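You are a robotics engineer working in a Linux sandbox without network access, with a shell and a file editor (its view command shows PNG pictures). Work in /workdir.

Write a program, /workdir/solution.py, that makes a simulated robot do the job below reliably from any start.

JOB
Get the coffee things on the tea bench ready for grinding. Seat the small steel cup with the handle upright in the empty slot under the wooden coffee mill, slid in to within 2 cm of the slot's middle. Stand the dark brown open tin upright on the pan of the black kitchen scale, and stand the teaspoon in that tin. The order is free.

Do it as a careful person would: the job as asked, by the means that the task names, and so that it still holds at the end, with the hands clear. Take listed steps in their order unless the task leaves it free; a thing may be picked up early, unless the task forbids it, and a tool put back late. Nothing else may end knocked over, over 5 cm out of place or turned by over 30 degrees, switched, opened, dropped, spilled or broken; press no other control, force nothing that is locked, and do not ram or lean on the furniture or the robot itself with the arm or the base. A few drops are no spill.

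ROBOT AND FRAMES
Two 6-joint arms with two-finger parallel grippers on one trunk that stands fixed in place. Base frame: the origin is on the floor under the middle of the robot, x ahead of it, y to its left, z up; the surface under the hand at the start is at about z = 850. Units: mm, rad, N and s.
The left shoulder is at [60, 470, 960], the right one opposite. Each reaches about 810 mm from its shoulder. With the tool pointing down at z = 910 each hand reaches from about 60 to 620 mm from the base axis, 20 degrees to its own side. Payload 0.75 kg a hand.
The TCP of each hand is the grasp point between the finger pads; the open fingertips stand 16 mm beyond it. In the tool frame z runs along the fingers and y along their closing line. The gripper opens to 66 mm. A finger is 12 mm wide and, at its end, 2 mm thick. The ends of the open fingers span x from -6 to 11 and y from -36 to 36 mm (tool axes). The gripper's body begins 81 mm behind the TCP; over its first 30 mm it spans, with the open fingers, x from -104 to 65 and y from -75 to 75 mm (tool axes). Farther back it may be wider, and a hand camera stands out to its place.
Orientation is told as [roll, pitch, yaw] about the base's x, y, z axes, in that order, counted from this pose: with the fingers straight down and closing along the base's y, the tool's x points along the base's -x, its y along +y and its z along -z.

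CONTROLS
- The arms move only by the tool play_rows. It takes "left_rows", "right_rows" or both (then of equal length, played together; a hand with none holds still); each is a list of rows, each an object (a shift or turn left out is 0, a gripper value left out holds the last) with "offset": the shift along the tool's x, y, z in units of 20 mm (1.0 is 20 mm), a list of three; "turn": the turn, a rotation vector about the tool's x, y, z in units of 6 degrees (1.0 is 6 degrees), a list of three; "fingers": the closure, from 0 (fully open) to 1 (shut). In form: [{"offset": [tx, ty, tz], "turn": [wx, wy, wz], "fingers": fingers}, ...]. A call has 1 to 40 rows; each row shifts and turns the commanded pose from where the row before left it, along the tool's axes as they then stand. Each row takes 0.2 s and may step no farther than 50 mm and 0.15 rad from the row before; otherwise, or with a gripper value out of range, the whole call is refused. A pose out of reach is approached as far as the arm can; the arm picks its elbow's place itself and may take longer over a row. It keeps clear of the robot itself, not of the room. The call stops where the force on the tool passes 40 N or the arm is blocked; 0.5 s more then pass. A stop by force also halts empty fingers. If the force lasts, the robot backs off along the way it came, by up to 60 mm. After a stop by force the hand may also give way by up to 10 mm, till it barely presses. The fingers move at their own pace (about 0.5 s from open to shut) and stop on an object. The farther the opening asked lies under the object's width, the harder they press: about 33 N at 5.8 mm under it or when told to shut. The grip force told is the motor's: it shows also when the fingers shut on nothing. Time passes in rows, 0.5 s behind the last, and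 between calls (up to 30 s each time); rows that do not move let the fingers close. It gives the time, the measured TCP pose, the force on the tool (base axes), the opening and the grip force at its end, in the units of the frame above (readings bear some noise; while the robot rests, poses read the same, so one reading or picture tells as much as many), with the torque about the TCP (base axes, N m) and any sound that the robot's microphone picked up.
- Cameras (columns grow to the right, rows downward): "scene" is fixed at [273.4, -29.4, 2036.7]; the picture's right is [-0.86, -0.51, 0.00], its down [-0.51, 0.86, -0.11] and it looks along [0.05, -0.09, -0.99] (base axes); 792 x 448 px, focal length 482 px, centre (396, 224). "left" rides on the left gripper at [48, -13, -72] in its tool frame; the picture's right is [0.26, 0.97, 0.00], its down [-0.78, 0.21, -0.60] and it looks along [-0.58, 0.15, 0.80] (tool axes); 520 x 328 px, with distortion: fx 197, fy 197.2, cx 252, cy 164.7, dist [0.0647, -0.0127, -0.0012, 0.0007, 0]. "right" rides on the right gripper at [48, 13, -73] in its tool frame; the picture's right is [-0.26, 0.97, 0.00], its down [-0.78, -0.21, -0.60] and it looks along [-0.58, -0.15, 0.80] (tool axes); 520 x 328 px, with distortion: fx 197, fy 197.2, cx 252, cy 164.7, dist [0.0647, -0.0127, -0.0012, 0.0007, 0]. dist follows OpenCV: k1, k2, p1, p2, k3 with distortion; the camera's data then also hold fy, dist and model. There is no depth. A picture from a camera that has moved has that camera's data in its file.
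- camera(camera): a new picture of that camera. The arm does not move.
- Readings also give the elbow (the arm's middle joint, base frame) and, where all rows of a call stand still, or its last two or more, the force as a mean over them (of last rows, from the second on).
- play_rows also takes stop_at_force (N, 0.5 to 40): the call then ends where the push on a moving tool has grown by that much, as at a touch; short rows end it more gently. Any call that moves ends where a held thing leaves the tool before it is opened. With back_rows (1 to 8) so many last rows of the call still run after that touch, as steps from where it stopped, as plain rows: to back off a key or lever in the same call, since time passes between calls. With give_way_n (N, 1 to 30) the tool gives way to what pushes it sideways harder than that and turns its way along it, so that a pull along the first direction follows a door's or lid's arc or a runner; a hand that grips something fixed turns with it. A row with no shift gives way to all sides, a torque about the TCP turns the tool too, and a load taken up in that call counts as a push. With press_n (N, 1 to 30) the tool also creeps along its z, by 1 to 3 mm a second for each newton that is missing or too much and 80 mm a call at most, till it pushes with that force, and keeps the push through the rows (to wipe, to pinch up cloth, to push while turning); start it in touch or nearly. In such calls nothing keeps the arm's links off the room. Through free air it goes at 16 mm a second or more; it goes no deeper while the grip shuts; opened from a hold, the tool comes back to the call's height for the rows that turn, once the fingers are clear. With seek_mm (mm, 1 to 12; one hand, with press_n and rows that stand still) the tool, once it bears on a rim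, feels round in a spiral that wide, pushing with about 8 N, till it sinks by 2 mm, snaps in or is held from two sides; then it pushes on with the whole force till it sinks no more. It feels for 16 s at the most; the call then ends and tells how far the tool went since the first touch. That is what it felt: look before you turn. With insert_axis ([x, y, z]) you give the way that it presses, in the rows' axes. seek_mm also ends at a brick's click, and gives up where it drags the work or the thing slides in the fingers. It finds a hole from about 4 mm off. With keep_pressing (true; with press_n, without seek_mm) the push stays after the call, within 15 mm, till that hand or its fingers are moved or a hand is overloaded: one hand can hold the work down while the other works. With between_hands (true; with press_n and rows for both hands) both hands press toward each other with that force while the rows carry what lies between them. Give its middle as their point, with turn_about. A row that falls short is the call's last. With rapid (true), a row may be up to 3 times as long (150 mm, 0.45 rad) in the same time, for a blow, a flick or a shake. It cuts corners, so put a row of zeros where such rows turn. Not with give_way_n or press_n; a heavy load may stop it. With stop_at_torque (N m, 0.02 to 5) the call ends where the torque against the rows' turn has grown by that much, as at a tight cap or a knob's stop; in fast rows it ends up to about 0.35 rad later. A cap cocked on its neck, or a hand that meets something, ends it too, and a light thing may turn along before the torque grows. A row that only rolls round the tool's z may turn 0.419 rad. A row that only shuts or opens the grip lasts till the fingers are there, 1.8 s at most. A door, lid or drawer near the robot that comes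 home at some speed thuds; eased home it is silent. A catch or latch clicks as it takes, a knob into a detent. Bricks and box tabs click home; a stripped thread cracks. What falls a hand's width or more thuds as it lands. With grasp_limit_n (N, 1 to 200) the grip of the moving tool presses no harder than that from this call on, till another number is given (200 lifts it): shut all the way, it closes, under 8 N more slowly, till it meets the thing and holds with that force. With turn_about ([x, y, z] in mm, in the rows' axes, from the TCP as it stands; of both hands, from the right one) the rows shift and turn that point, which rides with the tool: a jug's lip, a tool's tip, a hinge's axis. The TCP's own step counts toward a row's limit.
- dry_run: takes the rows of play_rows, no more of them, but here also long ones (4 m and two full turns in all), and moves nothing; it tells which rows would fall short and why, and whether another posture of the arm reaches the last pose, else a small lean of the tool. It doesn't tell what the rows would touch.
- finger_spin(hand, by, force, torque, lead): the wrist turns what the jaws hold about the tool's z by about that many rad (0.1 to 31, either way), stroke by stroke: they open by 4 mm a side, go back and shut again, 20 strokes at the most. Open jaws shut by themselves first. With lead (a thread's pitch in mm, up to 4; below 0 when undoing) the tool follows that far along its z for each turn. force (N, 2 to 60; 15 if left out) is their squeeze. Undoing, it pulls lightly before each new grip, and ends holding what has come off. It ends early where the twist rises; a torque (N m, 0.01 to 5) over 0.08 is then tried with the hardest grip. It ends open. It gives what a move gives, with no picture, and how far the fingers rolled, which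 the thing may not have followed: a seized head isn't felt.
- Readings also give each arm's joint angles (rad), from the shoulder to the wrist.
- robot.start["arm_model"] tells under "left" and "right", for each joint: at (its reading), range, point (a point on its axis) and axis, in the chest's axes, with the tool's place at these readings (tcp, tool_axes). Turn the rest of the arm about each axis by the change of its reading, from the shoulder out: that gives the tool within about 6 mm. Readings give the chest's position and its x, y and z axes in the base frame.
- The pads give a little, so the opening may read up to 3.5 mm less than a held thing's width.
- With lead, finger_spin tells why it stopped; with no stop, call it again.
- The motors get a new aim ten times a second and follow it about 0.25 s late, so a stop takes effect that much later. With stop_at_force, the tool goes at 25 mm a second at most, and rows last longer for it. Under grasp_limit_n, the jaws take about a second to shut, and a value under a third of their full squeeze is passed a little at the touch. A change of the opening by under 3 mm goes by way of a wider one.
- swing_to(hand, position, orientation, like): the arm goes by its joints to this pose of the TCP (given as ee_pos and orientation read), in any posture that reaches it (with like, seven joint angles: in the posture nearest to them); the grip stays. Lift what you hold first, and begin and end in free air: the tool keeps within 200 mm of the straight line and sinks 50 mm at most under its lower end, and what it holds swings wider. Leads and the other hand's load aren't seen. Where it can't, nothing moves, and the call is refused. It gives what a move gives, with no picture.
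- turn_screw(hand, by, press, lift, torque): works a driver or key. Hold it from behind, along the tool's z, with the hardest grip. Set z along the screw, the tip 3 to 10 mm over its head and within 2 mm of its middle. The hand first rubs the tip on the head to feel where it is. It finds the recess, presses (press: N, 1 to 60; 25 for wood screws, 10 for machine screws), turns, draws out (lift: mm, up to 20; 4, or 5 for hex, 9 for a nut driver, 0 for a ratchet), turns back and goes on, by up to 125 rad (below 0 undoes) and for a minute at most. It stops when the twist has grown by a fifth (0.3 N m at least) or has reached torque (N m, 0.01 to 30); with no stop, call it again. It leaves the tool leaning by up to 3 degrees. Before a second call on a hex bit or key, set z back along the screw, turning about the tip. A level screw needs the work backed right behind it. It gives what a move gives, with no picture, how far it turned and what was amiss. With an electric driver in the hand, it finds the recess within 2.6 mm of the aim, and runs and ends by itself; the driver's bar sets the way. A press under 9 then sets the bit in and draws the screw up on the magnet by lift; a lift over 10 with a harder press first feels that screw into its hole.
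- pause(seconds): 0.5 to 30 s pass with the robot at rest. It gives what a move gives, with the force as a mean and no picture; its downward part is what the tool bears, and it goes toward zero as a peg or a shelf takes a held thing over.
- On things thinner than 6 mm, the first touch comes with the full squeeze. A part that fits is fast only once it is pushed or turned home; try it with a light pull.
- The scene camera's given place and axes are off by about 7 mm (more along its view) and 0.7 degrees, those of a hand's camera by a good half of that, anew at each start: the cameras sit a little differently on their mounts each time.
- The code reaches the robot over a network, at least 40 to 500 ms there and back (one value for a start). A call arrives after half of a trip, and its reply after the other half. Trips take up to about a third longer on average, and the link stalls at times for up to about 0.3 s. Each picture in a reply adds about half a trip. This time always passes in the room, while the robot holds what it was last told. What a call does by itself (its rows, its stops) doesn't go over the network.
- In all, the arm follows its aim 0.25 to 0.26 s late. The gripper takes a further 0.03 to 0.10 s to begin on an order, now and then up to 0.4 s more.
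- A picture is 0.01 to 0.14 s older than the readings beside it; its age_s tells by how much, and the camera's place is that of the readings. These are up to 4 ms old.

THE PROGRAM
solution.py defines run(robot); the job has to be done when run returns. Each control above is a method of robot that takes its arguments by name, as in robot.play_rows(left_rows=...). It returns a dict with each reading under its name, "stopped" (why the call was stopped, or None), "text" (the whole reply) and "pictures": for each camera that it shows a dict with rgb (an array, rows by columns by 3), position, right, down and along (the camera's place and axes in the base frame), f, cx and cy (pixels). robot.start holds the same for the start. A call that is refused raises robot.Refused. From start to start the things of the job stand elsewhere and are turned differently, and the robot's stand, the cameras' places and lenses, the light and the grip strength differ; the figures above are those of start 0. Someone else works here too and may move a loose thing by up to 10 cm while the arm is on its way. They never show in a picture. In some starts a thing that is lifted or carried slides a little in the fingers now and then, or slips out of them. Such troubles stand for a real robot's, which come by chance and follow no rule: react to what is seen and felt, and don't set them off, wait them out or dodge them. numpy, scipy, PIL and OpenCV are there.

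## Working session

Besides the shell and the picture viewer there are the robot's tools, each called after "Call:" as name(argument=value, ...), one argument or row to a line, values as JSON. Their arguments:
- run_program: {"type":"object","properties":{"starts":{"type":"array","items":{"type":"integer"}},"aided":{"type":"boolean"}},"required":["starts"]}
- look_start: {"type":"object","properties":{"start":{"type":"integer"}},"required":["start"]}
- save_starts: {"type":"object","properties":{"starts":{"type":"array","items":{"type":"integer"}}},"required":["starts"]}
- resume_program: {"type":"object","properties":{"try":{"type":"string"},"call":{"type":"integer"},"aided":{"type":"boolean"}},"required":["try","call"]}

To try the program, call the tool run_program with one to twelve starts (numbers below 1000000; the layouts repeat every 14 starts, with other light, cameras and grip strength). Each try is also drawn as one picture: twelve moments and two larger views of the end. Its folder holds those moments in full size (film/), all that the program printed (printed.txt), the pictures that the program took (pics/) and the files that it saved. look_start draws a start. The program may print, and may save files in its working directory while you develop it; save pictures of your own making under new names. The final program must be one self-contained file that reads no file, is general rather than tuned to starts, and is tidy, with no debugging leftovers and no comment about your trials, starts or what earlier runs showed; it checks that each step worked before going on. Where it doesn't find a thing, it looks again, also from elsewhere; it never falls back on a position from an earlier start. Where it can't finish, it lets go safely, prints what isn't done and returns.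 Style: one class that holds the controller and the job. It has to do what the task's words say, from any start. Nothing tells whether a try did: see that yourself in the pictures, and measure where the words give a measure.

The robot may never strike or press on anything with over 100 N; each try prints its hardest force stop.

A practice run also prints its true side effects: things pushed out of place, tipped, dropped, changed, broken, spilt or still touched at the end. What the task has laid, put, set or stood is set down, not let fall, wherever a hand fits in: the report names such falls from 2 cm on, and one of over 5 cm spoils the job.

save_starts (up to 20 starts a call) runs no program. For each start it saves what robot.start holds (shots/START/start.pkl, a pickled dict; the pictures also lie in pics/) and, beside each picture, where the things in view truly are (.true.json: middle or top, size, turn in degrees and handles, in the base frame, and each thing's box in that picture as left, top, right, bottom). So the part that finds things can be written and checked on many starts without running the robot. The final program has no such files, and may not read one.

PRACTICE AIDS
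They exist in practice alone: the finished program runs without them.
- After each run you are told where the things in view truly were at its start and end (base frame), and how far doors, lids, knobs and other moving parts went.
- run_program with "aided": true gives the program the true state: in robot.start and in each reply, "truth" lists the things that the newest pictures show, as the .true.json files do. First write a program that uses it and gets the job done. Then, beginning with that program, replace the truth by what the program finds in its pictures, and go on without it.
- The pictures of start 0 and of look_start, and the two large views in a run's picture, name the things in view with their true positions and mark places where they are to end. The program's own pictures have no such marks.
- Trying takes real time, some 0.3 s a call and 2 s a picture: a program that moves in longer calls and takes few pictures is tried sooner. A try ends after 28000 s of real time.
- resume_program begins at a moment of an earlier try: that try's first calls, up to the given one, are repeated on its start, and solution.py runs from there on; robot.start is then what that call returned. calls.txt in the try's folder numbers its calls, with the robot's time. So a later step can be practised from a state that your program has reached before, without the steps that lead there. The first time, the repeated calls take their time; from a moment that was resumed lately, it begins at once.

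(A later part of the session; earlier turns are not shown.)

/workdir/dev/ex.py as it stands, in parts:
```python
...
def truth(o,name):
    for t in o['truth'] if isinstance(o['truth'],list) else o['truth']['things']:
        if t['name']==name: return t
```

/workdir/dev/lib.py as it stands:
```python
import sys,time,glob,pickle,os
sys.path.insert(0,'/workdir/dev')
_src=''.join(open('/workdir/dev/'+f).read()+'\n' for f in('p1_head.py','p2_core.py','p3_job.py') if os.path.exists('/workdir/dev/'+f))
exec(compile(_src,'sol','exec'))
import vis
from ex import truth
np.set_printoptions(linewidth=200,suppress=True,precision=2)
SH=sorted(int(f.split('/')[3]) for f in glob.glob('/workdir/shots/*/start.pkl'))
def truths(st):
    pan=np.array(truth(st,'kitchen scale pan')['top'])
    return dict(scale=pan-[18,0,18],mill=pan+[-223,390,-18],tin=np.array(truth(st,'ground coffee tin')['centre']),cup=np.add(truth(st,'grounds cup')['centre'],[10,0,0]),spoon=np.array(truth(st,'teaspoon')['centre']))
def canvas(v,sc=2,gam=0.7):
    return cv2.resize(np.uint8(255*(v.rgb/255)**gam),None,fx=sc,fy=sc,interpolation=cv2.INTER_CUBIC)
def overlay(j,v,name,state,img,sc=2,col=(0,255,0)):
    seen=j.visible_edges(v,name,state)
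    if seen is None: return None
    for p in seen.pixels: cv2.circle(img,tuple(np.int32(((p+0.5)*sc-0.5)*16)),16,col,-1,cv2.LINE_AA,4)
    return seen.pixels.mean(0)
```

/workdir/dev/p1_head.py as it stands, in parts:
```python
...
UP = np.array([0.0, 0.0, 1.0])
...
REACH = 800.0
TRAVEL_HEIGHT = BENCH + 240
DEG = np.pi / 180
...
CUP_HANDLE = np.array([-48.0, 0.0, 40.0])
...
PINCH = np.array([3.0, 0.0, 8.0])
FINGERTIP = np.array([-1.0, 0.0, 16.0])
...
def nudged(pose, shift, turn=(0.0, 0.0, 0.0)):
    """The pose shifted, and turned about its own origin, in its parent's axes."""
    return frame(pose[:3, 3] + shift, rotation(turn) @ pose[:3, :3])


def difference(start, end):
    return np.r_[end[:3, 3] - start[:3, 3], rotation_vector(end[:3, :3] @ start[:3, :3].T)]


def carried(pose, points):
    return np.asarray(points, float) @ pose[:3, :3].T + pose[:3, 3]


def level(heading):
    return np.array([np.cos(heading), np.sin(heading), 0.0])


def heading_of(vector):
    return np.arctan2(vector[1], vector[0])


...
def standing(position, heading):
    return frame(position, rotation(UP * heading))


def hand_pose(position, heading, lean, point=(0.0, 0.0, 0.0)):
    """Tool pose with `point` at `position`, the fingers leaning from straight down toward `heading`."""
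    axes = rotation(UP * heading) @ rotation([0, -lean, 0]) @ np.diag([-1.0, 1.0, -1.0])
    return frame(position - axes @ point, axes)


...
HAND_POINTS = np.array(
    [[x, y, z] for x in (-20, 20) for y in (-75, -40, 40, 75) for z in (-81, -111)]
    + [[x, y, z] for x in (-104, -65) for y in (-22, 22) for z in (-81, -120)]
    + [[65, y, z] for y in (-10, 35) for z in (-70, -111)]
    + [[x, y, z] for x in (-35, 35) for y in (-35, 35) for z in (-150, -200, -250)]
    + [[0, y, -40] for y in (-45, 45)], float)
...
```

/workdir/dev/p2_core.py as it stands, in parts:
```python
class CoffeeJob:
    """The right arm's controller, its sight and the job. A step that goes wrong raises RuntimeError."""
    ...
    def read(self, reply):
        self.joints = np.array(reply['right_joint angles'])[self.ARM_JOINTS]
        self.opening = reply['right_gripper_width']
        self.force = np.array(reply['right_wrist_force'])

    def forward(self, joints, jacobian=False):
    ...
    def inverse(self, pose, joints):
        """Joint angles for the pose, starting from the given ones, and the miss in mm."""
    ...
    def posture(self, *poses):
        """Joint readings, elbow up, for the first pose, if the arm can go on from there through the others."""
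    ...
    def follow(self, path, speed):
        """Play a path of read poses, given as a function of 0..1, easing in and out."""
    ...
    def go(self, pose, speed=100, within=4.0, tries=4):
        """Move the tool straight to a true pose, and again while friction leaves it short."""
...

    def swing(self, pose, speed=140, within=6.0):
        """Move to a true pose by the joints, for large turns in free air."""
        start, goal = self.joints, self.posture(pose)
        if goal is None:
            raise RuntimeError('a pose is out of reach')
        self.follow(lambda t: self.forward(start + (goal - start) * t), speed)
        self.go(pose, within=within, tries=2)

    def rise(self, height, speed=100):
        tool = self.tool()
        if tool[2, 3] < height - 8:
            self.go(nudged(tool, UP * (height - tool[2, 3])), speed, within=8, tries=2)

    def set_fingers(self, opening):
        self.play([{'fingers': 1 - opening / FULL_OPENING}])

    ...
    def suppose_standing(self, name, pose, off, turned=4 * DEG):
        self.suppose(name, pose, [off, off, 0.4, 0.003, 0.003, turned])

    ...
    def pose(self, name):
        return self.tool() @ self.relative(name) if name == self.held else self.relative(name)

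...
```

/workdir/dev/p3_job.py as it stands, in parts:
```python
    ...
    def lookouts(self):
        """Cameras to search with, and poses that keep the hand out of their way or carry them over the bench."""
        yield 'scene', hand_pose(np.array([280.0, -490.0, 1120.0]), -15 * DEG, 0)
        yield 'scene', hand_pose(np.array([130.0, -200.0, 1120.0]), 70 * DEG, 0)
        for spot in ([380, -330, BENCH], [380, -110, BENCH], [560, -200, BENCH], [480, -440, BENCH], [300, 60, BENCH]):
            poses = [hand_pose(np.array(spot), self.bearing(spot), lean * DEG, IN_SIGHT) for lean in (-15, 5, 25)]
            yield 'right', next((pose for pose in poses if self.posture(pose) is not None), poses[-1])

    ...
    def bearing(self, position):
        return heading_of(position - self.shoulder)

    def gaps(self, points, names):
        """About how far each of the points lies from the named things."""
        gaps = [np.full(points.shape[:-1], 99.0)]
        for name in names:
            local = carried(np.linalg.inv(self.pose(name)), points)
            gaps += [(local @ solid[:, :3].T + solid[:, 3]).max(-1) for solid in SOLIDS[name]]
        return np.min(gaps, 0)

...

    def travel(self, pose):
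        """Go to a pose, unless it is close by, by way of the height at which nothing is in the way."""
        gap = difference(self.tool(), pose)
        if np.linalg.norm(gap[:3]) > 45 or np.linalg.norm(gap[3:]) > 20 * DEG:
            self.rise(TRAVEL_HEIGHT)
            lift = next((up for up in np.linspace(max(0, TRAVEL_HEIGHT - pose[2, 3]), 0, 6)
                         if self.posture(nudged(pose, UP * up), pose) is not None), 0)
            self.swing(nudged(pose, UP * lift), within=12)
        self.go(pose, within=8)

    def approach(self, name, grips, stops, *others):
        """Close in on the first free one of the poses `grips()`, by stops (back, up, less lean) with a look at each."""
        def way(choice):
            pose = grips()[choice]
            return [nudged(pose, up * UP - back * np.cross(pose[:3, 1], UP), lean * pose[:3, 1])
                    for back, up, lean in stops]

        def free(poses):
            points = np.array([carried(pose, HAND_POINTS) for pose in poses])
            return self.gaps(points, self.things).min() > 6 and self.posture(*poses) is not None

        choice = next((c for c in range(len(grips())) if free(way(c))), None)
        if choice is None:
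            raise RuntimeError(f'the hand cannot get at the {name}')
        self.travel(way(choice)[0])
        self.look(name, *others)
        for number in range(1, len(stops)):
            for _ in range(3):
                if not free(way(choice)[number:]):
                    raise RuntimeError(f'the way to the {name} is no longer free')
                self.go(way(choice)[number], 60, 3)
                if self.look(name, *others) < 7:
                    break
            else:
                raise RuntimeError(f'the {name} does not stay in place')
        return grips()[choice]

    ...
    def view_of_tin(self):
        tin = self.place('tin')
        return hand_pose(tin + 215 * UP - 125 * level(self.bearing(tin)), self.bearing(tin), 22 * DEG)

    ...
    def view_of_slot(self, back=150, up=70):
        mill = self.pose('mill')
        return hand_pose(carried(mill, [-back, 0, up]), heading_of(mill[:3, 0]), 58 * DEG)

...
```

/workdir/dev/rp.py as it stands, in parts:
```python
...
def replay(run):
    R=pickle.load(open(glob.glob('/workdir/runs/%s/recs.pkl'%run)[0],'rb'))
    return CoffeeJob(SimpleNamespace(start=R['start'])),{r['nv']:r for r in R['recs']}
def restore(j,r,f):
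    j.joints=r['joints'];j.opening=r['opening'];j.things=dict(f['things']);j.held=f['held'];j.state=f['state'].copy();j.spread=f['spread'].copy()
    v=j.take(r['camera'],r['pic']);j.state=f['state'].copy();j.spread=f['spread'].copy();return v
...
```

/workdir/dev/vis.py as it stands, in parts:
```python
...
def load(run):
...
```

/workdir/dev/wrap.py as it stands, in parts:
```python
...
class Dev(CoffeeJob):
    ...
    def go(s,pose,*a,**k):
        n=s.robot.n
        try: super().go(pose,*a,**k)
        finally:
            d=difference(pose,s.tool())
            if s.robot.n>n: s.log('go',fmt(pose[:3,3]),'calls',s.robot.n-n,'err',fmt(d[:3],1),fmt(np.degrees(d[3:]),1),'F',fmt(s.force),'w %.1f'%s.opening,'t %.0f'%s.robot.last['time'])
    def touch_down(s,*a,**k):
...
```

Call:
run_program(
  starts=[0,1,2,3,5,6],
  aided=true,
)

```text
start 0: the program ran to its end; ended at 54 s after 34 calls; force stops 0; side effects: grounds tin is still touched; picture: runs/011_start0/film.png
truly, at the start (base frame, mm): grounds cup middle [406.0, -58.0, 878.0], turned -90.0 degrees; ground coffee tin middle [369.0, -245.0, 892.0], turned 56.0 degrees; kitchen scale pan top [633.0, -320.0, 868.0], turned -90.0 degrees; teaspoon middle [388.0, -334.0, 852.0], turned -16.0 degrees; coffee mill crank middle [410.0, 8.0, 1036.0], turned to -0.0 degrees (shut 0.0, open 360.0); kitchen scale tare button middle [529.0, -375.0, 869.0], slid to -0.0 (shut 0.0, open 2.0); guest cup middle [575.0, 470.0, 882.0], turned -90.0 degrees; tea cup middle [560.0, 310.0, 889.0], turned -90.0 degrees; guest cup middle [575.0, 610.0, 882.0], turned -90.0 degrees; kitchen scale middle [615.0, -320.0, 859.0], turned -90.0 degrees
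truly, at the end (base frame, mm): grounds cup middle [406.0, -58.0, 878.0], turned -90.0 degrees; ground coffee tin middle [638.0, -324.0, 911.0], turned 29.0 degrees; kitchen scale pan top [633.0, -320.0, 868.0], turned -90.0 degrees; teaspoon middle [388.0, -334.0, 852.0], turned -16.0 degrees; kitchen scale middle [615.0, -320.0, 859.0], turned -90.0 degrees; kitchen scale tare button middle [529.0, -375.0, 869.0], slid to -0.0 (shut 0.0, open 2.0); kettle switch middle [773.0, -357.0, 888.0], turned to 0.0 degrees (shut 0.0, open 14.0); kettle middle [870.0, -333.0, 964.0], turned -90.0 degrees; kettle base middle [870.0, -302.0, 861.0], turned -90.0 degrees; kettle lid middle [871.0, -305.0, 1065.0], turned to -0.0 degrees (shut 0.0, open 82.0); table cloth middle [595.0, -103.0, 851.0], its own corners [[511.0, -19.0, 851.0], [515.0, -184.0, 852.0], [671.0, -185.0, 851.0], [667.0, -19.0, 853.0]], 100% lying open; guest cup middle [575.0, 470.0, 882.0], turned -90.0 degrees; matcha tin middle [665.0, 40.0, 872.0], turned -90.0 degrees; tea cup middle [560.0, 310.0, 889.0], turned -90.0 degrees; guest cup middle [575.0, 610.0, 882.0], turned -90.0 degrees; bamboo whisk middle [560.0, 55.0, 903.0], turned -90.0 degrees
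truly, parts that move: coffee mill crank turns from 0 (shut) to 360 (open) degrees: -0 at the start, -0 to -0 on the way, -0 at the end; kitchen scale tare button slides from 0 (shut) to 2 (open) mm: -0 at the start, -0 to -0 on the way, -0 at the end; green tea button slides from 0 (shut) to 3 (open) mm: -0 at the start, -0 to -0 on the way, -0 at the end; tea chest top drawer slides from 0 (shut) to 416 (open) mm: 0 at the start, 0 to 0 on the way, 0 at the end; kettle switch turns from 0 (shut) to 14 (open) degrees: 0 at the start, 0 to 0 on the way, 0 at the end; kettle lid turns from 0 (shut) to 82 (open) degrees: -0 at the start, -0 to -0 on the way, -0 at the end
Traceback (most recent call last):
  File "/workdir/dev/wrap.py", line 69, in m
    s.log('==',k,*[x for x in a if isinstance(x,(str,list))][:1]);return getattr(CoffeeJob,k)(s,*a,**kw)
                                                                         ~~~~~~~~~~~~~~~~~~~~^^^^^^^^^^^
  File "sol", line 963, in deliver_tin
  File "/workdir/dev/wrap.py", line 64, in touch_down
    s.trace=[];super().touch_down(*a,**k);s.log('touch_down',' '.join('%.1f/%.0f'%(z-a[0],f) for z,f in s.trace));return r
                                                                                                                         ^
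NameError: name 'r' is not defined

start 1: the program ran to its end; ended at 57 s after 35 calls; force stops 0; side effects: grounds tin is still touched; picture: runs/011_start1/film.png
truly, at the start (base frame, mm): grounds cup middle [419.0, -81.0, 878.0], turned -90.0 degrees; ground coffee tin middle [376.0, -248.0, 892.0], turned 108.0 degrees; kitchen scale pan top [683.0, -320.0, 868.0], turned -90.0 degrees; teaspoon middle [352.0, -389.0, 852.0], turned -18.0 degrees; kitchen scale tare button middle [579.0, -375.0, 869.0], slid to -0.0 (shut 0.0, open 2.0); coffee mill crank middle [460.0, 8.0, 1036.0], turned to -0.0 degrees (shut 0.0, open 360.0); kitchen scale middle [665.0, -320.0, 859.0], turned -90.0 degrees; guest cup middle [625.0, 470.0, 882.0], turned -90.0 degrees; tea cup middle [610.0, 310.0, 889.0], turned -90.0 degrees
truly, at the end (base frame, mm): grounds cup middle [419.0, -81.0, 878.0], turned -90.0 degrees; ground coffee tin middle [685.0, -325.0, 912.0], turned 88.0 degrees; kitchen scale pan top [683.0, -320.0, 868.0], turned -90.0 degrees; teaspoon middle [352.0, -389.0, 852.0], turned -18.0 degrees; kitchen scale middle [665.0, -320.0, 859.0], turned -90.0 degrees; kitchen scale tare button middle [579.0, -375.0, 869.0], slid to -0.0 (shut 0.0, open 2.0); kettle middle [920.0, -334.0, 964.0], turned -90.0 degrees; kettle base middle [920.0, -302.0, 861.0], turned -90.0 degrees; kettle lid middle [920.0, -306.0, 1065.0], turned to -0.0 degrees (shut 0.0, open 82.0); table cloth middle [645.0, -104.0, 851.0], its own corners [[561.0, -19.0, 851.0], [565.0, -184.0, 852.0], [721.0, -185.0, 851.0], [717.0, -19.0, 853.0]], 100% lying open; matcha tin middle [715.0, 40.0, 872.0], turned -90.0 degrees; bamboo whisk middle [610.0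, 55.0, 903.0], turned -90.0 degrees; guest cup middle [625.0, 470.0, 882.0], turned -90.0 degrees; coffee mill crank middle [460.0, 8.0, 1036.0], turned to -0.0 degrees (shut 0.0, open 360.0); tea cup middle [610.0, 310.0, 889.0], turned -90.0 degrees
truly, parts that move: kitchen scale tare button slides from 0 (shut) to 2 (open) mm: -0 at the start, -0 to -0 on the way, -0 at the end; coffee mill crank turns from 0 (shut) to 360 (open) degrees: -0 at the start, -0 to -0 on the way, -0 at the end; tea chest top drawer slides from 0 (shut) to 416 (open) mm: 0 at the start, 0 to 0 on the way, 0 at the end; kettle switch turns from 0 (shut) to 14 (open) degrees: 0 at the start, 0 to 0 on the way, 0 at the end; kettle lid turns from 0 (shut) to 82 (open) degrees: -0 at the start, -0 to -0 on the way, -0 at the end
Traceback (most recent call last):
  File "/workdir/dev/wrap.py", line 69, in m
    s.log('==',k,*[x for x in a if isinstance(x,(str,list))][:1]);return getattr(CoffeeJob,k)(s,*a,**kw)
                                                                         ~~~~~~~~~~~~~~~~~~~~^^^^^^^^^^^
  File "sol", line 963, in deliver_tin
  File "/workdir/dev/wrap.py", line 64, in touch_down
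    s.trace=[];super().touch_down(*a,**k);s.log('touch_down',' '.join('%.1f/%.0f'%(z-a[0],f) for z,f in s.trace));return r
                                                                                                                         ^
NameError: name 'r' is not defined

start 2: the program ran to its end; ended at 54 s after 42 calls; force stops 0; side effects: grounds tin is still touched; picture: runs/011_start2/film.png
truly, at the start (base frame, mm): grounds cup middle [440.0, -207.0, 878.0], turned -90.0 degrees; ground coffee tin middle [435.0, -358.0, 892.0], turned 15.0 degrees; kitchen scale pan top [633.0, -320.0, 868.0], turned -90.0 degrees; teaspoon middle [336.0, -384.0, 852.0], turned 81.0 degrees; kitchen scale tare button middle [529.0, -375.0, 869.0], slid to -0.0 (shut 0.0, open 2.0); guest cup middle [575.0, 470.0, 882.0], turned -90.0 degrees; tea cup middle [560.0, 310.0, 889.0], turned -90.0 degrees; guest cup middle [575.0, 610.0, 882.0], turned -90.0 degrees; kitchen scale middle [615.0, -320.0, 859.0], turned -90.0 degrees; serving tray middle [635.0, 540.0, 859.0], turned -90.0 degrees; wooden saucer middle [685.0, 470.0, 863.0], turned -90.0 degrees; tea cup middle [660.0, 310.0, 889.0], turned -90.0 degrees; wooden saucer middle [685.0, 610.0, 863.0], turned -90.0 degrees; matcha bowl middle [580.0, 170.0, 885.0], turned -90.0 degrees
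truly, at the end (base frame, mm): grounds cup middle [440.0, -207.0, 878.0], turned -90.0 degrees; ground coffee tin middle [644.0, -323.0, 910.0], turned 13.0 degrees; kitchen scale pan top [633.0, -320.0, 868.0], turned -90.0 degrees; teaspoon middle [336.0, -384.0, 852.0], turned 81.0 degrees; kitchen scale middle [615.0, -320.0, 859.0], turned -90.0 degrees; kettle switch middle [773.0, -357.0, 888.0], turned to 0.0 degrees (shut 0.0, open 14.0); kitchen scale tare button middle [529.0, -375.0, 869.0], slid to -0.0 (shut 0.0, open 2.0); kettle middle [870.0, -333.0, 964.0], turned -90.0 degrees; kettle base middle [870.0, -302.0, 861.0], turned -90.0 degrees; kettle lid middle [871.0, -305.0, 1065.0], turned to -0.0 degrees (shut 0.0, open 82.0); table cloth middle [595.0, -103.0, 851.0], its own corners [[511.0, -19.0, 851.0], [515.0, -184.0, 852.0], [671.0, -185.0, 851.0], [667.0, -19.0, 853.0]], 100% lying open; guest cup middle [575.0, 470.0, 882.0], turned -90.0 degrees; tea cup middle [560.0, 310.0, 889.0], turned -90.0 degrees; guest cup middle [575.0, 610.0, 882.0], turned -90.0 degrees; serving tray middle [635.0, 540.0, 859.0], turned -90.0 degrees; wooden saucer middle [685.0, 470.0, 863.0], turned -90.0 degrees
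truly, parts that move: kitchen scale tare button slides from 0 (shut) to 2 (open) mm: -0 at the start, -0 to -0 on the way, -0 at the end; coffee mill crank turns from 0 (shut) to 360 (open) degrees: -0 at the start, -0 to -0 on the way, -0 at the end; kettle switch turns from 0 (shut) to 14 (open) degrees: 0 at the start, 0 to 0 on the way, 0 at the end; kettle lid turns from 0 (shut) to 82 (open) degrees: -0 at the start, -0 to -0 on the way, -0 at the end
Traceback (most recent call last):
  File "/workdir/dev/wrap.py", line 69, in m
    s.log('==',k,*[x for x in a if isinstance(x,(str,list))][:1]);return getattr(CoffeeJob,k)(s,*a,**kw)
                                                                         ~~~~~~~~~~~~~~~~~~~~^^^^^^^^^^^
  File "sol", line 963, in deliver_tin
  File "/workdir/dev/wrap.py", line 64, in touch_down
    s.trace=[];super().touch_down(*a,**k);s.log('touch_down',' '.join('%.1f/%.0f'%(z-a[0],f) for z,f in s.trace));return r
                                                                                                                         ^
NameError: name 'r' is not defined

start 3: the program ran to its end; ended at 52 s after 37 calls; force stops 0; side effects: grounds tin is still touched; picture: runs/011_start3/film.png
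truly, at the start (base frame, mm): grounds cup middle [342.0, -59.0, 878.0], turned -90.0 degrees; ground coffee tin middle [374.0, -281.0, 892.0], turned -177.0 degrees; kitchen scale pan top [633.0, -320.0, 868.0], turned -90.0 degrees; teaspoon middle [368.0, -399.0, 852.0], turned -15.0 degrees; guest cup middle [575.0, 470.0, 882.0], turned -90.0 degrees; kitchen scale tare button middle [529.0, -375.0, 869.0], slid to -0.0 (shut 0.0, open 2.0); tea cup middle [560.0, 310.0, 889.0], turned -90.0 degrees; guest cup middle [575.0, 610.0, 882.0], turned -90.0 degrees; coffee mill crank middle [410.0, 8.0, 1036.0], turned to -0.0 degrees (shut 0.0, open 360.0)
truly, at the end (base frame, mm): grounds cup middle [342.0, -59.0, 878.0], turned -90.0 degrees; ground coffee tin middle [639.0, -322.0, 911.0], turned 165.0 degrees; kitchen scale pan top [633.0, -320.0, 868.0], turned -90.0 degrees; teaspoon middle [368.0, -399.0, 852.0], turned -15.0 degrees; kitchen scale middle [615.0, -320.0, 859.0], turned -90.0 degrees; kettle switch middle [773.0, -357.0, 888.0], turned to 0.0 degrees (shut 0.0, open 14.0); kitchen scale tare button middle [529.0, -375.0, 869.0], slid to -0.0 (shut 0.0, open 2.0); kettle middle [870.0, -333.0, 964.0], turned -90.0 degrees; kettle base middle [870.0, -302.0, 861.0], turned -90.0 degrees; kettle lid middle [871.0, -305.0, 1065.0], turned to -0.0 degrees (shut 0.0, open 82.0); table cloth middle [595.0, -103.0, 851.0], its own corners [[511.0, -19.0, 851.0], [515.0, -184.0, 852.0], [671.0, -185.0, 851.0], [667.0, -19.0, 853.0]], 100% lying open; guest cup middle [575.0, 470.0, 882.0], turned -90.0 degrees; matcha tin middle [665.0, 40.0, 872.0], turned -90.0 degrees; tea cup middle [560.0, 310.0, 889.0], turned -90.0 degrees; bamboo whisk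 middle [560.0, 55.0, 903.0], turned -90.0 degrees; guest cup middle [575.0, 610.0, 882.0], turned -90.0 degrees
truly, parts that move: kitchen scale tare button slides from 0 (shut) to 2 (open) mm: -0 at the start, -0 to -0 on the way, -0 at the end; coffee mill crank turns from 0 (shut) to 360 (open) degrees: -0 at the start, -0 to -0 on the way, -0 at the end; green tea button slides from 0 (shut) to 3 (open) mm: -0 at the start, -0 to -0 on the way, -0 at the end; kettle switch turns from 0 (shut) to 14 (open) degrees: 0 at the start, 0 to 0 on the way, 0 at the end; kettle lid turns from 0 (shut) to 82 (open) degrees: -0 at the start, -0 to -0 on the way, -0 at the end
Traceback (most recent call last):
  File "/workdir/dev/wrap.py", line 69, in m
    s.log('==',k,*[x for x in a if isinstance(x,(str,list))][:1]);return getattr(CoffeeJob,k)(s,*a,**kw)
                                                                         ~~~~~~~~~~~~~~~~~~~~^^^^^^^^^^^
  File "sol", line 963, in deliver_tin
  File "/workdir/dev/wrap.py", line 64, in touch_down
    s.trace=[];super().touch_down(*a,**k);s.log('touch_down',' '.join('%.1f/%.0f'%(z-a[0],f) for z,f in s.trace));return r
                                                                                                                         ^
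NameError: name 'r' is not defined

start 5: the program ran to its end; ended at 52 s after 36 calls; force stops 0; side effects: grounds tin is still touched; picture: runs/011_start5/film.png
truly, at the start (base frame, mm): grounds cup middle [357.0, -87.0, 878.0], turned -90.0 degrees; ground coffee tin middle [469.0, -382.0, 892.0], turned 85.0 degrees; kitchen scale pan top [683.0, -320.0, 868.0], turned -90.0 degrees; teaspoon middle [354.0, -211.0, 852.0], turned 5.0 degrees; coffee mill crank middle [460.0, 8.0, 1036.0], turned to -0.0 degrees (shut 0.0, open 360.0); guest cup middle [625.0, 470.0, 882.0], turned -90.0 degrees; kitchen scale tare button middle [579.0, -375.0, 869.0], slid to -0.0 (shut 0.0, open 2.0); tea cup middle [610.0, 310.0, 889.0], turned -90.0 degrees
truly, at the end (base frame, mm): grounds cup middle [357.0, -87.0, 878.0], turned -90.0 degrees; ground coffee tin middle [692.0, -323.0, 911.0], turned 85.0 degrees; kitchen scale pan top [683.0, -320.0, 868.0], turned -90.0 degrees; teaspoon middle [354.0, -211.0, 852.0], turned 5.0 degrees; kitchen scale middle [665.0, -320.0, 859.0], turned -90.0 degrees; kettle switch middle [823.0, -358.0, 888.0], turned to 0.0 degrees (shut 0.0, open 14.0); kitchen scale tare button middle [579.0, -375.0, 869.0], slid to -0.0 (shut 0.0, open 2.0); kettle middle [920.0, -334.0, 964.0], turned -90.0 degrees; kettle base middle [920.0, -302.0, 861.0], turned -90.0 degrees; kettle lid middle [920.0, -306.0, 1065.0], turned to -0.0 degrees (shut 0.0, open 82.0); table cloth middle [645.0, -104.0, 851.0], its own corners [[561.0, -19.0, 851.0], [565.0, -184.0, 852.0], [721.0, -185.0, 851.0], [717.0, -19.0, 853.0]], 100% lying open; matcha tin middle [715.0, 40.0, 872.0], turned -90.0 degrees; bamboo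 whisk middle [610.0, 55.0, 903.0], turned -90.0 degrees; guest cup middle [625.0, 470.0, 882.0], turned -90.0 degrees; coffee mill crank middle [460.0, 8.0, 1036.0], turned to -0.0 degrees (shut 0.0, open 360.0); tea cup middle [610.0, 310.0, 889.0], turned -90.0 degrees
truly, parts that move: coffee mill crank turns from 0 (shut) to 360 (open) degrees: -0 at the start, -0 to -0 on the way, -0 at the end; kitchen scale tare button slides from 0 (shut) to 2 (open) mm: -0 at the start, -0 to -0 on the way, -0 at the end; green tea button slides from 0 (shut) to 3 (open) mm: -0 at the start, -0 to -0 on the way, -0 at the end; kettle switch turns from 0 (shut) to 14 (open) degrees: 0 at the start, 0 to 0 on the way, 0 at the end; kettle lid turns from 0 (shut) to 82 (open) degrees: -0 at the start, -0 to -0 on the way, -0 at the end
Traceback (most recent call last):
  File "/workdir/dev/wrap.py", line 69, in m
    s.log('==',k,*[x for x in a if isinstance(x,(str,list))][:1]);return getattr(CoffeeJob,k)(s,*a,**kw)
                                                                         ~~~~~~~~~~~~~~~~~~~~^^^^^^^^^^^
  File "sol", line 963, in deliver_tin
  File "/workdir/dev/wrap.py", line 64, in touch_down
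    s.trace=[];super().touch_down(*a,**k);s.log('touch_down',' '.join('%.1f/%.0f'%(z-a[0],f) for z,f in s.trace));return r
                                                                                                                         ^
NameError: name 'r' is not defined

start 6: the program ran to its end; ended at 47 s after 34 calls; force stops 0; side effects: grounds tin is still touched; picture: runs/011_start6/film.png
truly, at the start (base frame, mm): grounds cup middle [496.0, -142.0, 878.0], turned -90.0 degrees; ground coffee tin middle [486.0, -281.0, 892.0], turned 126.0 degrees; kitchen scale pan top [683.0, -320.0, 868.0], turned -90.0 degrees; teaspoon middle [349.0, -298.0, 852.0], turned 132.0 degrees; kitchen scale tare button middle [579.0, -375.0, 869.0], slid to -0.0 (shut 0.0, open 2.0); guest cup middle [625.0, 470.0, 882.0], turned -90.0 degrees; tea cup middle [610.0, 310.0, 889.0], turned -90.0 degrees; kitchen scale middle [665.0, -320.0, 859.0], turned -90.0 degrees; guest cup middle [625.0, 610.0, 882.0], turned -90.0 degrees
truly, at the end (base frame, mm): grounds cup middle [496.0, -142.0, 878.0], turned -90.0 degrees; ground coffee tin middle [683.0, -322.0, 910.0], turned 116.0 degrees; teaspoon middle [349.0, -298.0, 852.0], turned 132.0 degrees; kitchen scale middle [665.0, -320.0, 859.0], turned -90.0 degrees; kitchen scale tare button middle [579.0, -375.0, 869.0], slid to -0.0 (shut 0.0, open 2.0); kettle switch middle [823.0, -358.0, 888.0], turned to 0.0 degrees (shut 0.0, open 14.0); kettle middle [920.0, -334.0, 964.0], turned -90.0 degrees; kettle base middle [920.0, -302.0, 861.0], turned -90.0 degrees; table cloth middle [645.0, -104.0, 851.0], its own corners [[561.0, -19.0, 851.0], [565.0, -184.0, 852.0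], [721.0, -185.0, 851.0], [717.0, -19.0, 853.0]], 100% lying open; matcha tin middle [715.0, 40.0, 872.0], turned -90.0 degrees; bamboo whisk middle [610.0, 55.0, 903.0], turned -90.0 degrees; guest cup middle [625.0, 470.0, 882.0], turned -90.0 degrees; coffee mill crank middle [460.0, 8.0, 1036.0], turned to -0.0 degrees (shut 0.0, open 360.0); tea cup middle [610.0, 310.0, 889.0], turned -90.0 degrees
truly, parts that move: kitchen scale tare button slides from 0 (shut) to 2 (open) mm: -0 at the start, -0 to -0 on the way, -0 at the end; coffee mill crank turns from 0 (shut) to 360 (open) degrees: -0 at the start, -0 to -0 on the way, -0 at the end; kettle switch turns from 0 (shut) to 14 (open) degrees: 0 at the start, 0 to 0 on the way, 0 at the end; kettle lid turns from 0 (shut) to 82 (open) degrees: -0 at the start, -0 to -0 on the way, -0 at the end
Traceback (most recent call last):
  File "/workdir/dev/wrap.py", line 69, in m
    s.log('==',k,*[x for x in a if isinstance(x,(str,list))][:1]);return getattr(CoffeeJob,k)(s,*a,**kw)
                                                                         ~~~~~~~~~~~~~~~~~~~~^^^^^^^^^^^
  File "sol", line 963, in deliver_tin
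  File "/workdir/dev/wrap.py", line 64, in touch_down
    s.trace=[];super().touch_down(*a,**k);s.log('touch_down',' '.join('%.1f/%.0f'%(z-a[0],f) for z,f in s.trace));return r
                                                                                                                         ^
NameError: name 'r' is not defined
```

```bash
cd /workdir/dev; sed -i "s/for z,f in s.trace));return r/for z,f in s.trace))/" wrap.py; sed -i "s/'t %.0f'%s.robot.last\['time'\])/'t %.0f'%s.robot.last['time'],'q45',fmt(s.joints[3:5],2))/" wrap.py; python3 -m pyflakes wrap.py 2>/dev/null | grep -v import | head -3; cat p1_head.py p2_core.py p3_job.py > /tmp/s.py; python3 -m pyflakes /tmp/s.py | head
```

```text
python3.13: No module named pyflakes
```

Call:
run_program(
  starts=[1],
  aided=true,
)

```text
start 1: the program ran to its end; ended at 266 s after 171 calls; force stops 0; side effects: mill crank was changed; picture: runs/012_start1/film.png
truly, at the start (base frame, mm): grounds cup middle [419.0, -81.0, 878.0], turned -90.0 degrees; ground coffee tin middle [376.0, -248.0, 892.0], turned 108.0 degrees; kitchen scale pan top [683.0, -320.0, 868.0], turned -90.0 degrees; teaspoon middle [352.0, -389.0, 852.0], turned -18.0 degrees; kitchen scale tare button middle [579.0, -375.0, 869.0], slid to -0.0 (shut 0.0, open 2.0); coffee mill crank middle [460.0, 8.0, 1036.0], turned to -0.0 degrees (shut 0.0, open 360.0); kitchen scale middle [665.0, -320.0, 859.0], turned -90.0 degrees; guest cup middle [625.0, 470.0, 882.0], turned -90.0 degrees; tea cup middle [610.0, 310.0, 889.0], turned -90.0 degrees
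truly, at the end (base frame, mm): grounds cup middle [448.0, 71.0, 890.0], turned -89.0 degrees; ground coffee tin middle [682.0, -326.0, 910.0], turned 86.0 degrees; teaspoon middle [700.0, -322.0, 928.0], turned -169.0 degrees; kitchen scale tare button middle [579.0, -375.0, 869.0], slid to -0.0 (shut 0.0, open 2.0); guest cup middle [625.0, 470.0, 882.0], turned -90.0 degrees; tea cup middle [610.0, 310.0, 889.0], turned -90.0 degrees
truly, parts that move: kitchen scale tare button slides from 0 (shut) to 2 (open) mm: -0 at the start, -0 to -0 on the way, -0 at the end; coffee mill crank turns from 0 (shut) to 360 (open) degrees: -0 at the start, -15.2 to -0 on the way, -15.2 at the end; tea chest top drawer slides from 0 (shut) to 416 (open) mm: 0 at the start, 0 to 0 on the way, 0 at the end; kettle switch turns from 0 (shut) to 14 (open) degrees: 0 at the start, 0 to 0 on the way, 0 at the end; kettle lid turns from 0 (shut) to 82 (open) degrees: -0 at the start, -0 to -0 on the way, -0 at the end; tea chest second drawer slides from 0 (shut) to 416 (open) mm: 0 at the start, 0 to 0 on the way, 0 at the end
The coffee things are ready.
```

```bash
cd /workdir/dev; export OMP_NUM_THREADS=1 OPENBLAS_NUM_THREADS=1; python3 rep.py '012*'; python3 - <<'E'
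from rp import *
j,R=replay('012_start1')
print([(nv,t['now']) for nv,r in R.items() for t in r['truth'] or [] if 'crank' in t['name']])
E
sed -n '/== fetch_cup/,/== fetch_spoon/p' ../runs/012_start1/dev.txt | grep -v PIC | cut -c1-130
```

```text
012_start1 w3.2 | td-2.8/14>-2.5/2 | w19.0 | td2.1/4>1.0/2 | td2.4/16>2.4/10 | w8.2 | td-5.2/8>-5.0/4 | streak True [0.06 0.50 0.68 0.77 0.83]
    low tin 0.66@6 scale 0.84@6 tinH 0.65@7 mill 0.73@17 cup 0.64@31 cupH 0.80@20 spoon 0.72@24 spoonH 0.70@28
[(1, -0.0), (3, -0.0), (4, -0.0), (5, -0.0), (6, -0.0), (7, -0.0), (8, -0.0), (9, -0.0), (10, -0.0), (11, -0.0), (12, -0.0), (13, -0.0), (14, -0.0), (15, -0.0), (16, -0.0), (17, -0.0), (18, -0.0), (19, -0.0), (20, -0.0), (21, -0.0), (22, 0.0), (23, 0.0), (24, 0.0), (25, 0.0), (26, 0.0), (27, 0.0), (28, 0.0), (29, 0.0), (30, 0.0), (31, -0.2), (32, -15.2)]
47 == fetch_cup
48 fingers 66.0 -> 66.0 grip 0.1
49 go [579 -345 1090] calls 1 err [-1.5 0.7 3.5] [0.1 -0.4 0.1] F [-4 -0 -8] w 66.0 t 74 q45 [-0.05 1.51]
51 go [308 80 960] calls 1 err [-0.7 0.2 1.2] [0.1 -0.2 -0.2] F [-0 3 5] w 66.0 t 83 q45 [-1.09 1.41]
52   see mill  q 0.89 OK slack 2.5 moved 17.6 at [473 77 850] hd 1 tilt 0.1 dq [-0.8 -0.1 -0.4 2.7 -3.5 2.0] [0.89]
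53 go [323 74 920] calls 1 err [0.1 0.8 1.0] [0.3 0.1 -0.1] F [0 2 5] w 66.0 t 85 q45 [-1.11 1.32]
54   see mill  q 0.91 OK slack 2.5 moved 0.6 at [473 76 850] hd 0 tilt 0.1 dq [-0.7 0.0 -0.5 2.5 -3.4 2.2] [0.91]
55 fingers 46 -> 46.0 grip 0.0
56 go [324 75 1090] calls 1 err [0.4 1.2 -4.9] [-0.6 -0.0 0.1] F [-4 -23 -7] w 46.0 t 90 q45 [-1.03 1.61]
59 go [332 -74 977] calls 2 err [0.7 -0.1 -1.5] [0.3 -0.2 -0.0] F [-3 -8 0] w 46.0 t 96 q45 [-0.71 1.15]
60   see cup  q 0.79 OK slack 2.5 moved 5.3 at [443 -75 850] hd -3 tilt 0.0 dq [-0.9 0.4 -0.3 2.3 -3.9 2.2] [0.79]
61 go [349 -70 932] calls 1 err [0.3 1.2 1.8] [0.3 0.2 -0.1] F [2 2 5] w 46.0 t 99 q45 [-1.23 1.16]
62   see cup  q 0.78 OK slack 2.5 moved 3.6 at [443 -75 850] hd -3 tilt 0.0 dq [-0.9 0.2 -0.5 2.0 -3.6 2.2] [0.78]
63 go [373 -72 909] calls 1 err [-1.4 0.2 0.1] [-0.0 -0.0 0.1] F [-1 2 5] w 46.0 t 102 q45 [-1.29 1.09]
64   see cup  q 0.74 OK slack 2.5 moved 1.7 at [441 -75 850] hd -2 tilt 0.0 dq [-0.9 0.4 -0.7 2.0 -3.4 2.5] [0.74]
65 go [388 -74 897] calls 1 err [-0.6 -0.7 -2.2] [-0.1 0.3 -0.2] F [-0 2 3] w 46.0 t 103 q45 [-1.32 1.04]
66   see cup  q 0.77 OK slack 2.5 moved 1.5 at [443 -75 850] hd 1 tilt 0.0 dq [-0.9 0.3 -0.7 2.0 -3.5 2.4] [0.77]
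67 fingers 0 -> 19.0 grip 32.8
68 == deliver_cup
70 go [388 -73 919] calls 2 err [0.2 -0.7 -0.5] [-0.2 0.0 -0.2] F [2 2 -9] w 19.0 t 109 q45 [-1.28 1.06]
71   see cup held q 0.88 OK slack 2.5 moved 1.6 at [443 -76 874] hd -1 tilt 1.6 dq [-0.9 0.3 -0.7 2.0 -3.5 2.4] [0.88]
71 == carry
74 go [287 -39 919] calls 3 err [-0.7 -0.5 -0.1] [0.3 0.0 -0.3] F [-1 -6 4] w 19.0 t 115 q45 [-1.17 1.23]
75 go [287 74 919] calls 1 err [-1.9 0.8 -3.1] [-0.5 0.3 0.5] F [-1 -20 1] w 19.0 t 118 q45 [-1.06 1.36]
76   see cup held q 0.81 OK slack 2.5 moved 0.8 at [338 76 870] hd 2 tilt 1.0 dq [-0.9 0.3 -0.7 2.0 -3.5 2.4] [0.81]
76   see mill  q 0.73 OK slack 2 moved 2.1 at [474 77 850] hd 1 tilt 0.0 dq [-0.8 0.2 -0.7 2.3 -3.3 2.2] [0.73]
78 go [326 73 919] calls 2 err [0.5 0.5 -1.7] [-0.1 0.0 0.0] F [-4 -19 0] w 19.0 t 122 q45 [-1.06 1.30]
79   see cup held q 0.90 OK slack 2.5 moved 0.6 at [379 75 871] hd 2 tilt 0.1 dq [-0.8 0.2 -0.7 2.3 -3.3 2.2] [0.90]
79   see mill  q 0.80 OK slack 2 moved 0.9 at [474 76 850] hd 0 tilt 0.0 dq [-0.8 0.3 -0.7 2.2 -3.3 2.3] [0.80]
80 go [355 74 919] calls 1 err [0.2 0.3 1.9] [0.4 0.1 0.3] F [-6 -23 2] w 19.0 t 124 q45 [-1.05 1.28]
81   see cup held q 0.87 OK slack 2.5 moved 0.0 at [407 77 874] hd 2 tilt 0.5 dq [-0.8 0.3 -0.7 2.2 -3.3 2.3] [0.87]
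81   see mill  q 0.88 OK slack 2 moved 0.1 at [474 76 850] hd 1 tilt 0.0 dq [-0.8 0.3 -0.7 2.2 -3.3 2.4] [0.88]
82 go [385 74 918] calls 1 err [-0.4 1.1 -1.2] [-0.1 0.1 0.1] F [-7 -23 1] w 19.0 t 126 q45 [-1.04 1.26]
83   see cup held q 0.80 OK slack 2.5 moved 0.9 at [438 76 870] hd 2 tilt 0.9 dq [-0.8 0.3 -0.7 2.2 -3.3 2.4] [0.80]
83   see mill  q 0.89 OK slack 2 moved 0.5 at [474 75 850] hd 0 tilt 0.0 dq [-0.8 0.2 -0.7 2.4 -3.3 2.3] [0.89]
84 go [415 74 916] calls 1 err [-0.3 0.1 -1.7] [-0.1 0.5 0.0] F [-8 -24 2] w 19.0 t 129 q45 [-1.04 1.24]
85   see cup held q 0.82 OK slack 2.5 moved 0.6 at [468 75 868] hd 1 tilt 1.1 dq [-0.8 0.2 -0.7 2.4 -3.3 2.3] [0.82]
85   see mill  q 0.82 OK slack 2 moved 0.5 at [474 75 850] hd -0 tilt 0.0 dq [-0.8 0.2 -0.7 2.5 -3.3 2.4] [0.82]
91 touch_down 3.6/2 3.1/3 2.8/3 1.8/5 2.1/4 1.0/2
91 == let_go
92 fingers 36 -> 36.0 grip 0.2
94 go [347 74 925] calls 2 err [0.3 -0.3 2.3] [-0.0 -0.2 -0.2] F [5 26 -4] w 36.0 t 141 q45 [-1.07 1.30]
94 == inspect cup
95 fingers 66.0 -> 66.0 grip 0.0
98 go [324 76 920] calls 3 err [-0.2 -0.6 5.3] [0.4 -0.2 -0.2] F [-3 -17 1] w 66.0 t 146 q45 [-1.10 1.35]
99   see mill  q 0.91 OK slack 2.5 moved 0.8 at [474 75 850] hd 0 tilt 0.0 dq [-0.7 0.3 -0.7 2.3 -3.2 2.5] [0.91]
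99   see cup  q 0.68 OK slack 25 moved 1.8 at [469 77 862] hd 0 tilt 0.0 dq [-0.8 0.3 -0.7 2.3 -3.3 2.3] [0.68 0.69 0.69]
99 == see_to spoon
99 == fetch_spoon
```

View /workdir/runs/012_start1/film.png

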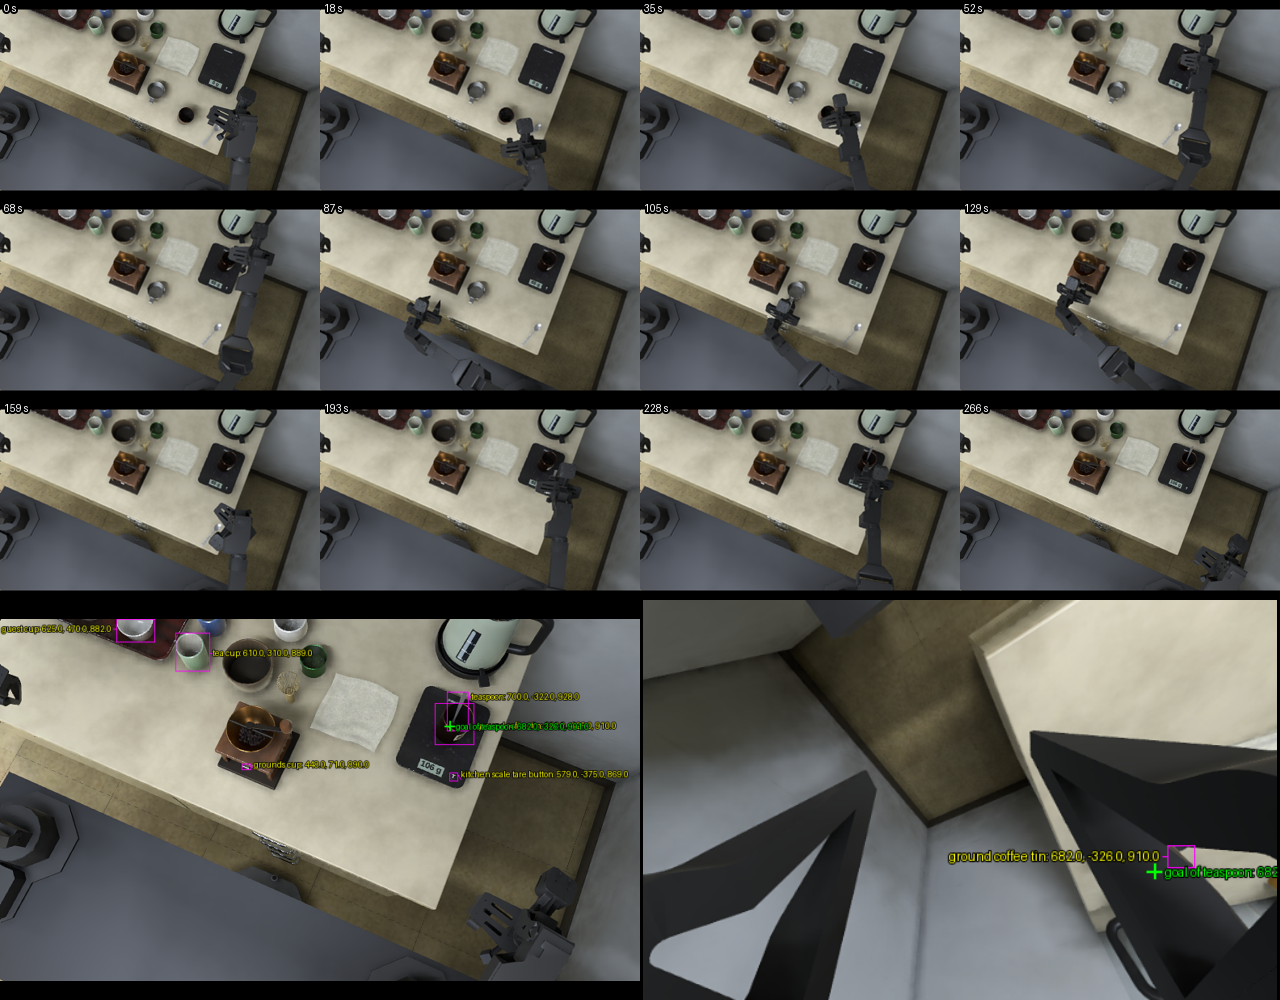

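```bash
cd /workdir/dev; export OMP_NUM_THREADS=1 OPENBLAS_NUM_THREADS=1; python3 - <<'E'
from rp import *
j,R=replay('012_start1');f=R[31]['fits'][-1];restore(j,R[31],f)
a=j.view_of_slot();a[2,3]=1090;b=j.view_of_tin();b[2,3]=1090
qa,qb=j.posture(a),j.posture(b)
for t in np.linspace(0,1,11):
    P=j.forward(qa+(qb-qa)*t+j.state[:6]);pts=carried(P,np.vstack([HAND_POINTS,[[0,-35,16],[0,35,16]]]));print(P[:3,3],pts[:,2].min().round(),j.gaps(pts,['mill']).min().round())
E
python3 - <<'E'
p=open('/workdir/dev/p3_job.py').read()
a=p.index("    def travel(");b=p.index("    def approach(")
p=p[:a]+'''    def aloft(self, pose):
        """The pose at the height where nothing is in the way, leaning outward if the arm would fall short."""
        across = np.cross(level(self.bearing(pose[:3, 3])), UP)
        poses = [nudged(pose, UP * max(0, TRAVEL_HEIGHT - pose[2, 3]), across * lean * DEG) for lean in (0, 12, 24, 36)]
        return next((high for high in poses if self.posture(high) is not None), poses[0])

    def travel(self, pose):
        """Go to a pose: straight if it is close by, else up, across and down."""
        gap = difference(self.tool(), pose)
        if np.linalg.norm(gap[:3]) > 45 or np.linalg.norm(gap[3:]) > 20 * DEG:
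            self.go(self.aloft(self.tool()), within=10, tries=2)
            self.swing(self.aloft(pose), within=12)
        self.go(pose, within=8)

'''+p[b:]
open('/workdir/dev/p3_job.py','w').write(p)
p=open('/workdir/dev/p2_core.py').read()
a=p.index("    def swing(");b=p.index("    def set_fingers(")
p=p[:a]+'''    def swing(self, pose, speed=140, within=6.0):
        """Move to a true pose by the joints, for large turns in free air, without sagging on the way."""
        start, goal = self.joints, self.posture(pose)
        if goal is None:
            raise RuntimeError('a pose is out of reach')
        heights = [self.forward(joints)[2, 3] for joints in (start, goal)]

        def path(t):
            tool = self.forward(start + (goal - start) * t)
            return nudged(tool, UP * max(0, np.interp(t, (0, 1), heights) - tool[2, 3]))

        self.follow(path, speed)
        self.go(pose, within=within, tries=2)

'''+p[b:]
open('/workdir/dev/p2_core.py','w').write(p)
E
sed -i 's/TRAVEL_HEIGHT = BENCH + 240/TRAVEL_HEIGHT = BENCH + 270/' p1_head.py
cat > plan.py <<'E'
# kinematic check of the travels over all saved layouts
from lib import *
worst=[]
for s in range(14):
    st=pickle.load(open('/workdir/shots/%d/start.pkl'%s,'rb'));j=CoffeeJob(SimpleNamespace(start=st));T=truths(s)
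    hd=np.radians(truth(s,'teaspoon')['yaw'])
    for n,h in(('scale',0),('mill',0),('tin',0),('cup',0),('spoon',hd)): j.suppose_standing(n,standing([*T[n][:2],850],h),1)
    seq=[('park',next(j.lookouts())[1]),('tinv',j.view_of_tin())]
    j.suppose_standing('tin',standing(T['scale']+[15,0,18],0),1);sp=j.pose('spoon')
    gs=[hand_pose(carried(sp,[-36,0,0]), heading_of(-sp[:3, 0]) + turn * DEG, lean * DEG, FINGERTIP) for turn in (0, 8, -8, 16, -16) for lean in (-12, -22)]
    g=next(g for g in gs if j.posture(nudged(g,110*UP-80*np.cross(g[:3,1],UP)),g) is not None)
    seq+=[('tinv2',j.view_of_tin()),('slot',j.view_of_slot(170,110)),('cup',hand_pose(carried(j.pose('cup'),CUP_HANDLE)+[-60,0,80],0,36*DEG,PINCH)),('slot',j.view_of_slot()),('sp0',nudged(g,110*UP-80*np.cross(g[:3,1],UP))),('sp1',nudged(g,30*UP)),('tinv2',j.view_of_tin()),('slot',j.view_of_slot()),('tinv2',j.view_of_tin()),('park',seq[0][1])]
    o=[]
    for (na,a),(nb,b) in zip(seq,seq[1:]):
        A,B=j.aloft(a),j.aloft(b);qa,qb=j.posture(A),j.posture(B)
        if qa is None or qb is None: o.append(na+'>'+nb+' NONE');continue
        gap=99;miss=0;q=qa
        for t in np.linspace(0,1,21):
            P=j.forward(qa+(qb-qa)*t);P[2,3]=max(P[2,3],A[2,3]+(B[2,3]-A[2,3])*t);q,m=j.inverse(P,q);miss=max(miss,m)
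            gap=min(gap,j.gaps(carried(P,np.vstack([HAND_POINTS,[[0,-35,16],[0,35,16]]])),['mill']).min())
        lean=np.degrees(np.linalg.norm(difference(b,B)[3:]))
        if gap<45 or miss>1 or lean>1: o.append('%s>%s gap %.0f miss %.0f lean %.0f'%(na,nb,gap,miss,lean))
    print(s,' | '.join(o))
E
python3 plan.py
```

```text
[ 324.51   75.1  1090.  ] 1072.0 79.0
[ 375.21   44.02 1085.34] 1073.0 70.0
[ 420.54    8.06 1081.43] 1066.0 33.0
[ 460.16  -31.8  1078.4 ] 1061.0 -1.0
[ 493.92  -74.59 1076.38] 1057.0 30.0
[ 521.82 -119.43 1075.48] 1055.0 56.0
[ 544.   -165.49 1075.77] 1056.0 77.0
[ 560.72 -212.05 1077.33] 1058.0 99.0
[ 572.31 -258.51 1080.21] 1062.0 99.0
[ 579.16 -304.37 1084.43] 1068.0 99.0
[ 581.67 -349.26 1090.  ] 1075.0 99.0Traceback (most recent call last):
  File "/workdir/dev/plan.py", line 5, in <module>
    st=pickle.load(open('/workdir/shots/%d/start.pkl'%s,'rb'));j=CoffeeJob(SimpleNamespace(start=st));T=truths(s)
                                                                                                        ~~~~~~^^^
  File "/workdir/dev/lib.py", line 10, in truths
    pan=np.array(truth(st,'kitchen scale pan')['top'])
                 ~~~~~^^^^^^^^^^^^^^^^^^^^^^^^
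  File "/workdir/dev/ex.py", line 32, in truth
    for t in o['truth'] if isinstance(o['truth'],list) else o['truth']['things']:
                                      ~^^^^^^^^^
TypeError: 'int' object is not subscriptable
```

```bash
cd /workdir/dev; export OMP_NUM_THREADS=1 OPENBLAS_NUM_THREADS=1; sed -i "s/T=truths(s)/T=truths(st)/; s/truth(s,'teaspoon')/truth(st,'teaspoon')/" plan.py; python3 plan.py
```

```text
Traceback (most recent call last):
  File "/workdir/dev/plan.py", line 5, in <module>
    st=pickle.load(open('/workdir/shots/%d/start.pkl'%s,'rb'));j=CoffeeJob(SimpleNamespace(start=st));T=truths(st)
                                                                                                        ~~~~~~^^^^
  File "/workdir/dev/lib.py", line 10, in truths
    pan=np.array(truth(st,'kitchen scale pan')['top'])
                 ~~~~~^^^^^^^^^^^^^^^^^^^^^^^^
  File "/workdir/dev/ex.py", line 32, in truth
    for t in o['truth'] if isinstance(o['truth'],list) else o['truth']['things']:
                                      ~^^^^^^^^^
KeyError: 'truth'
```

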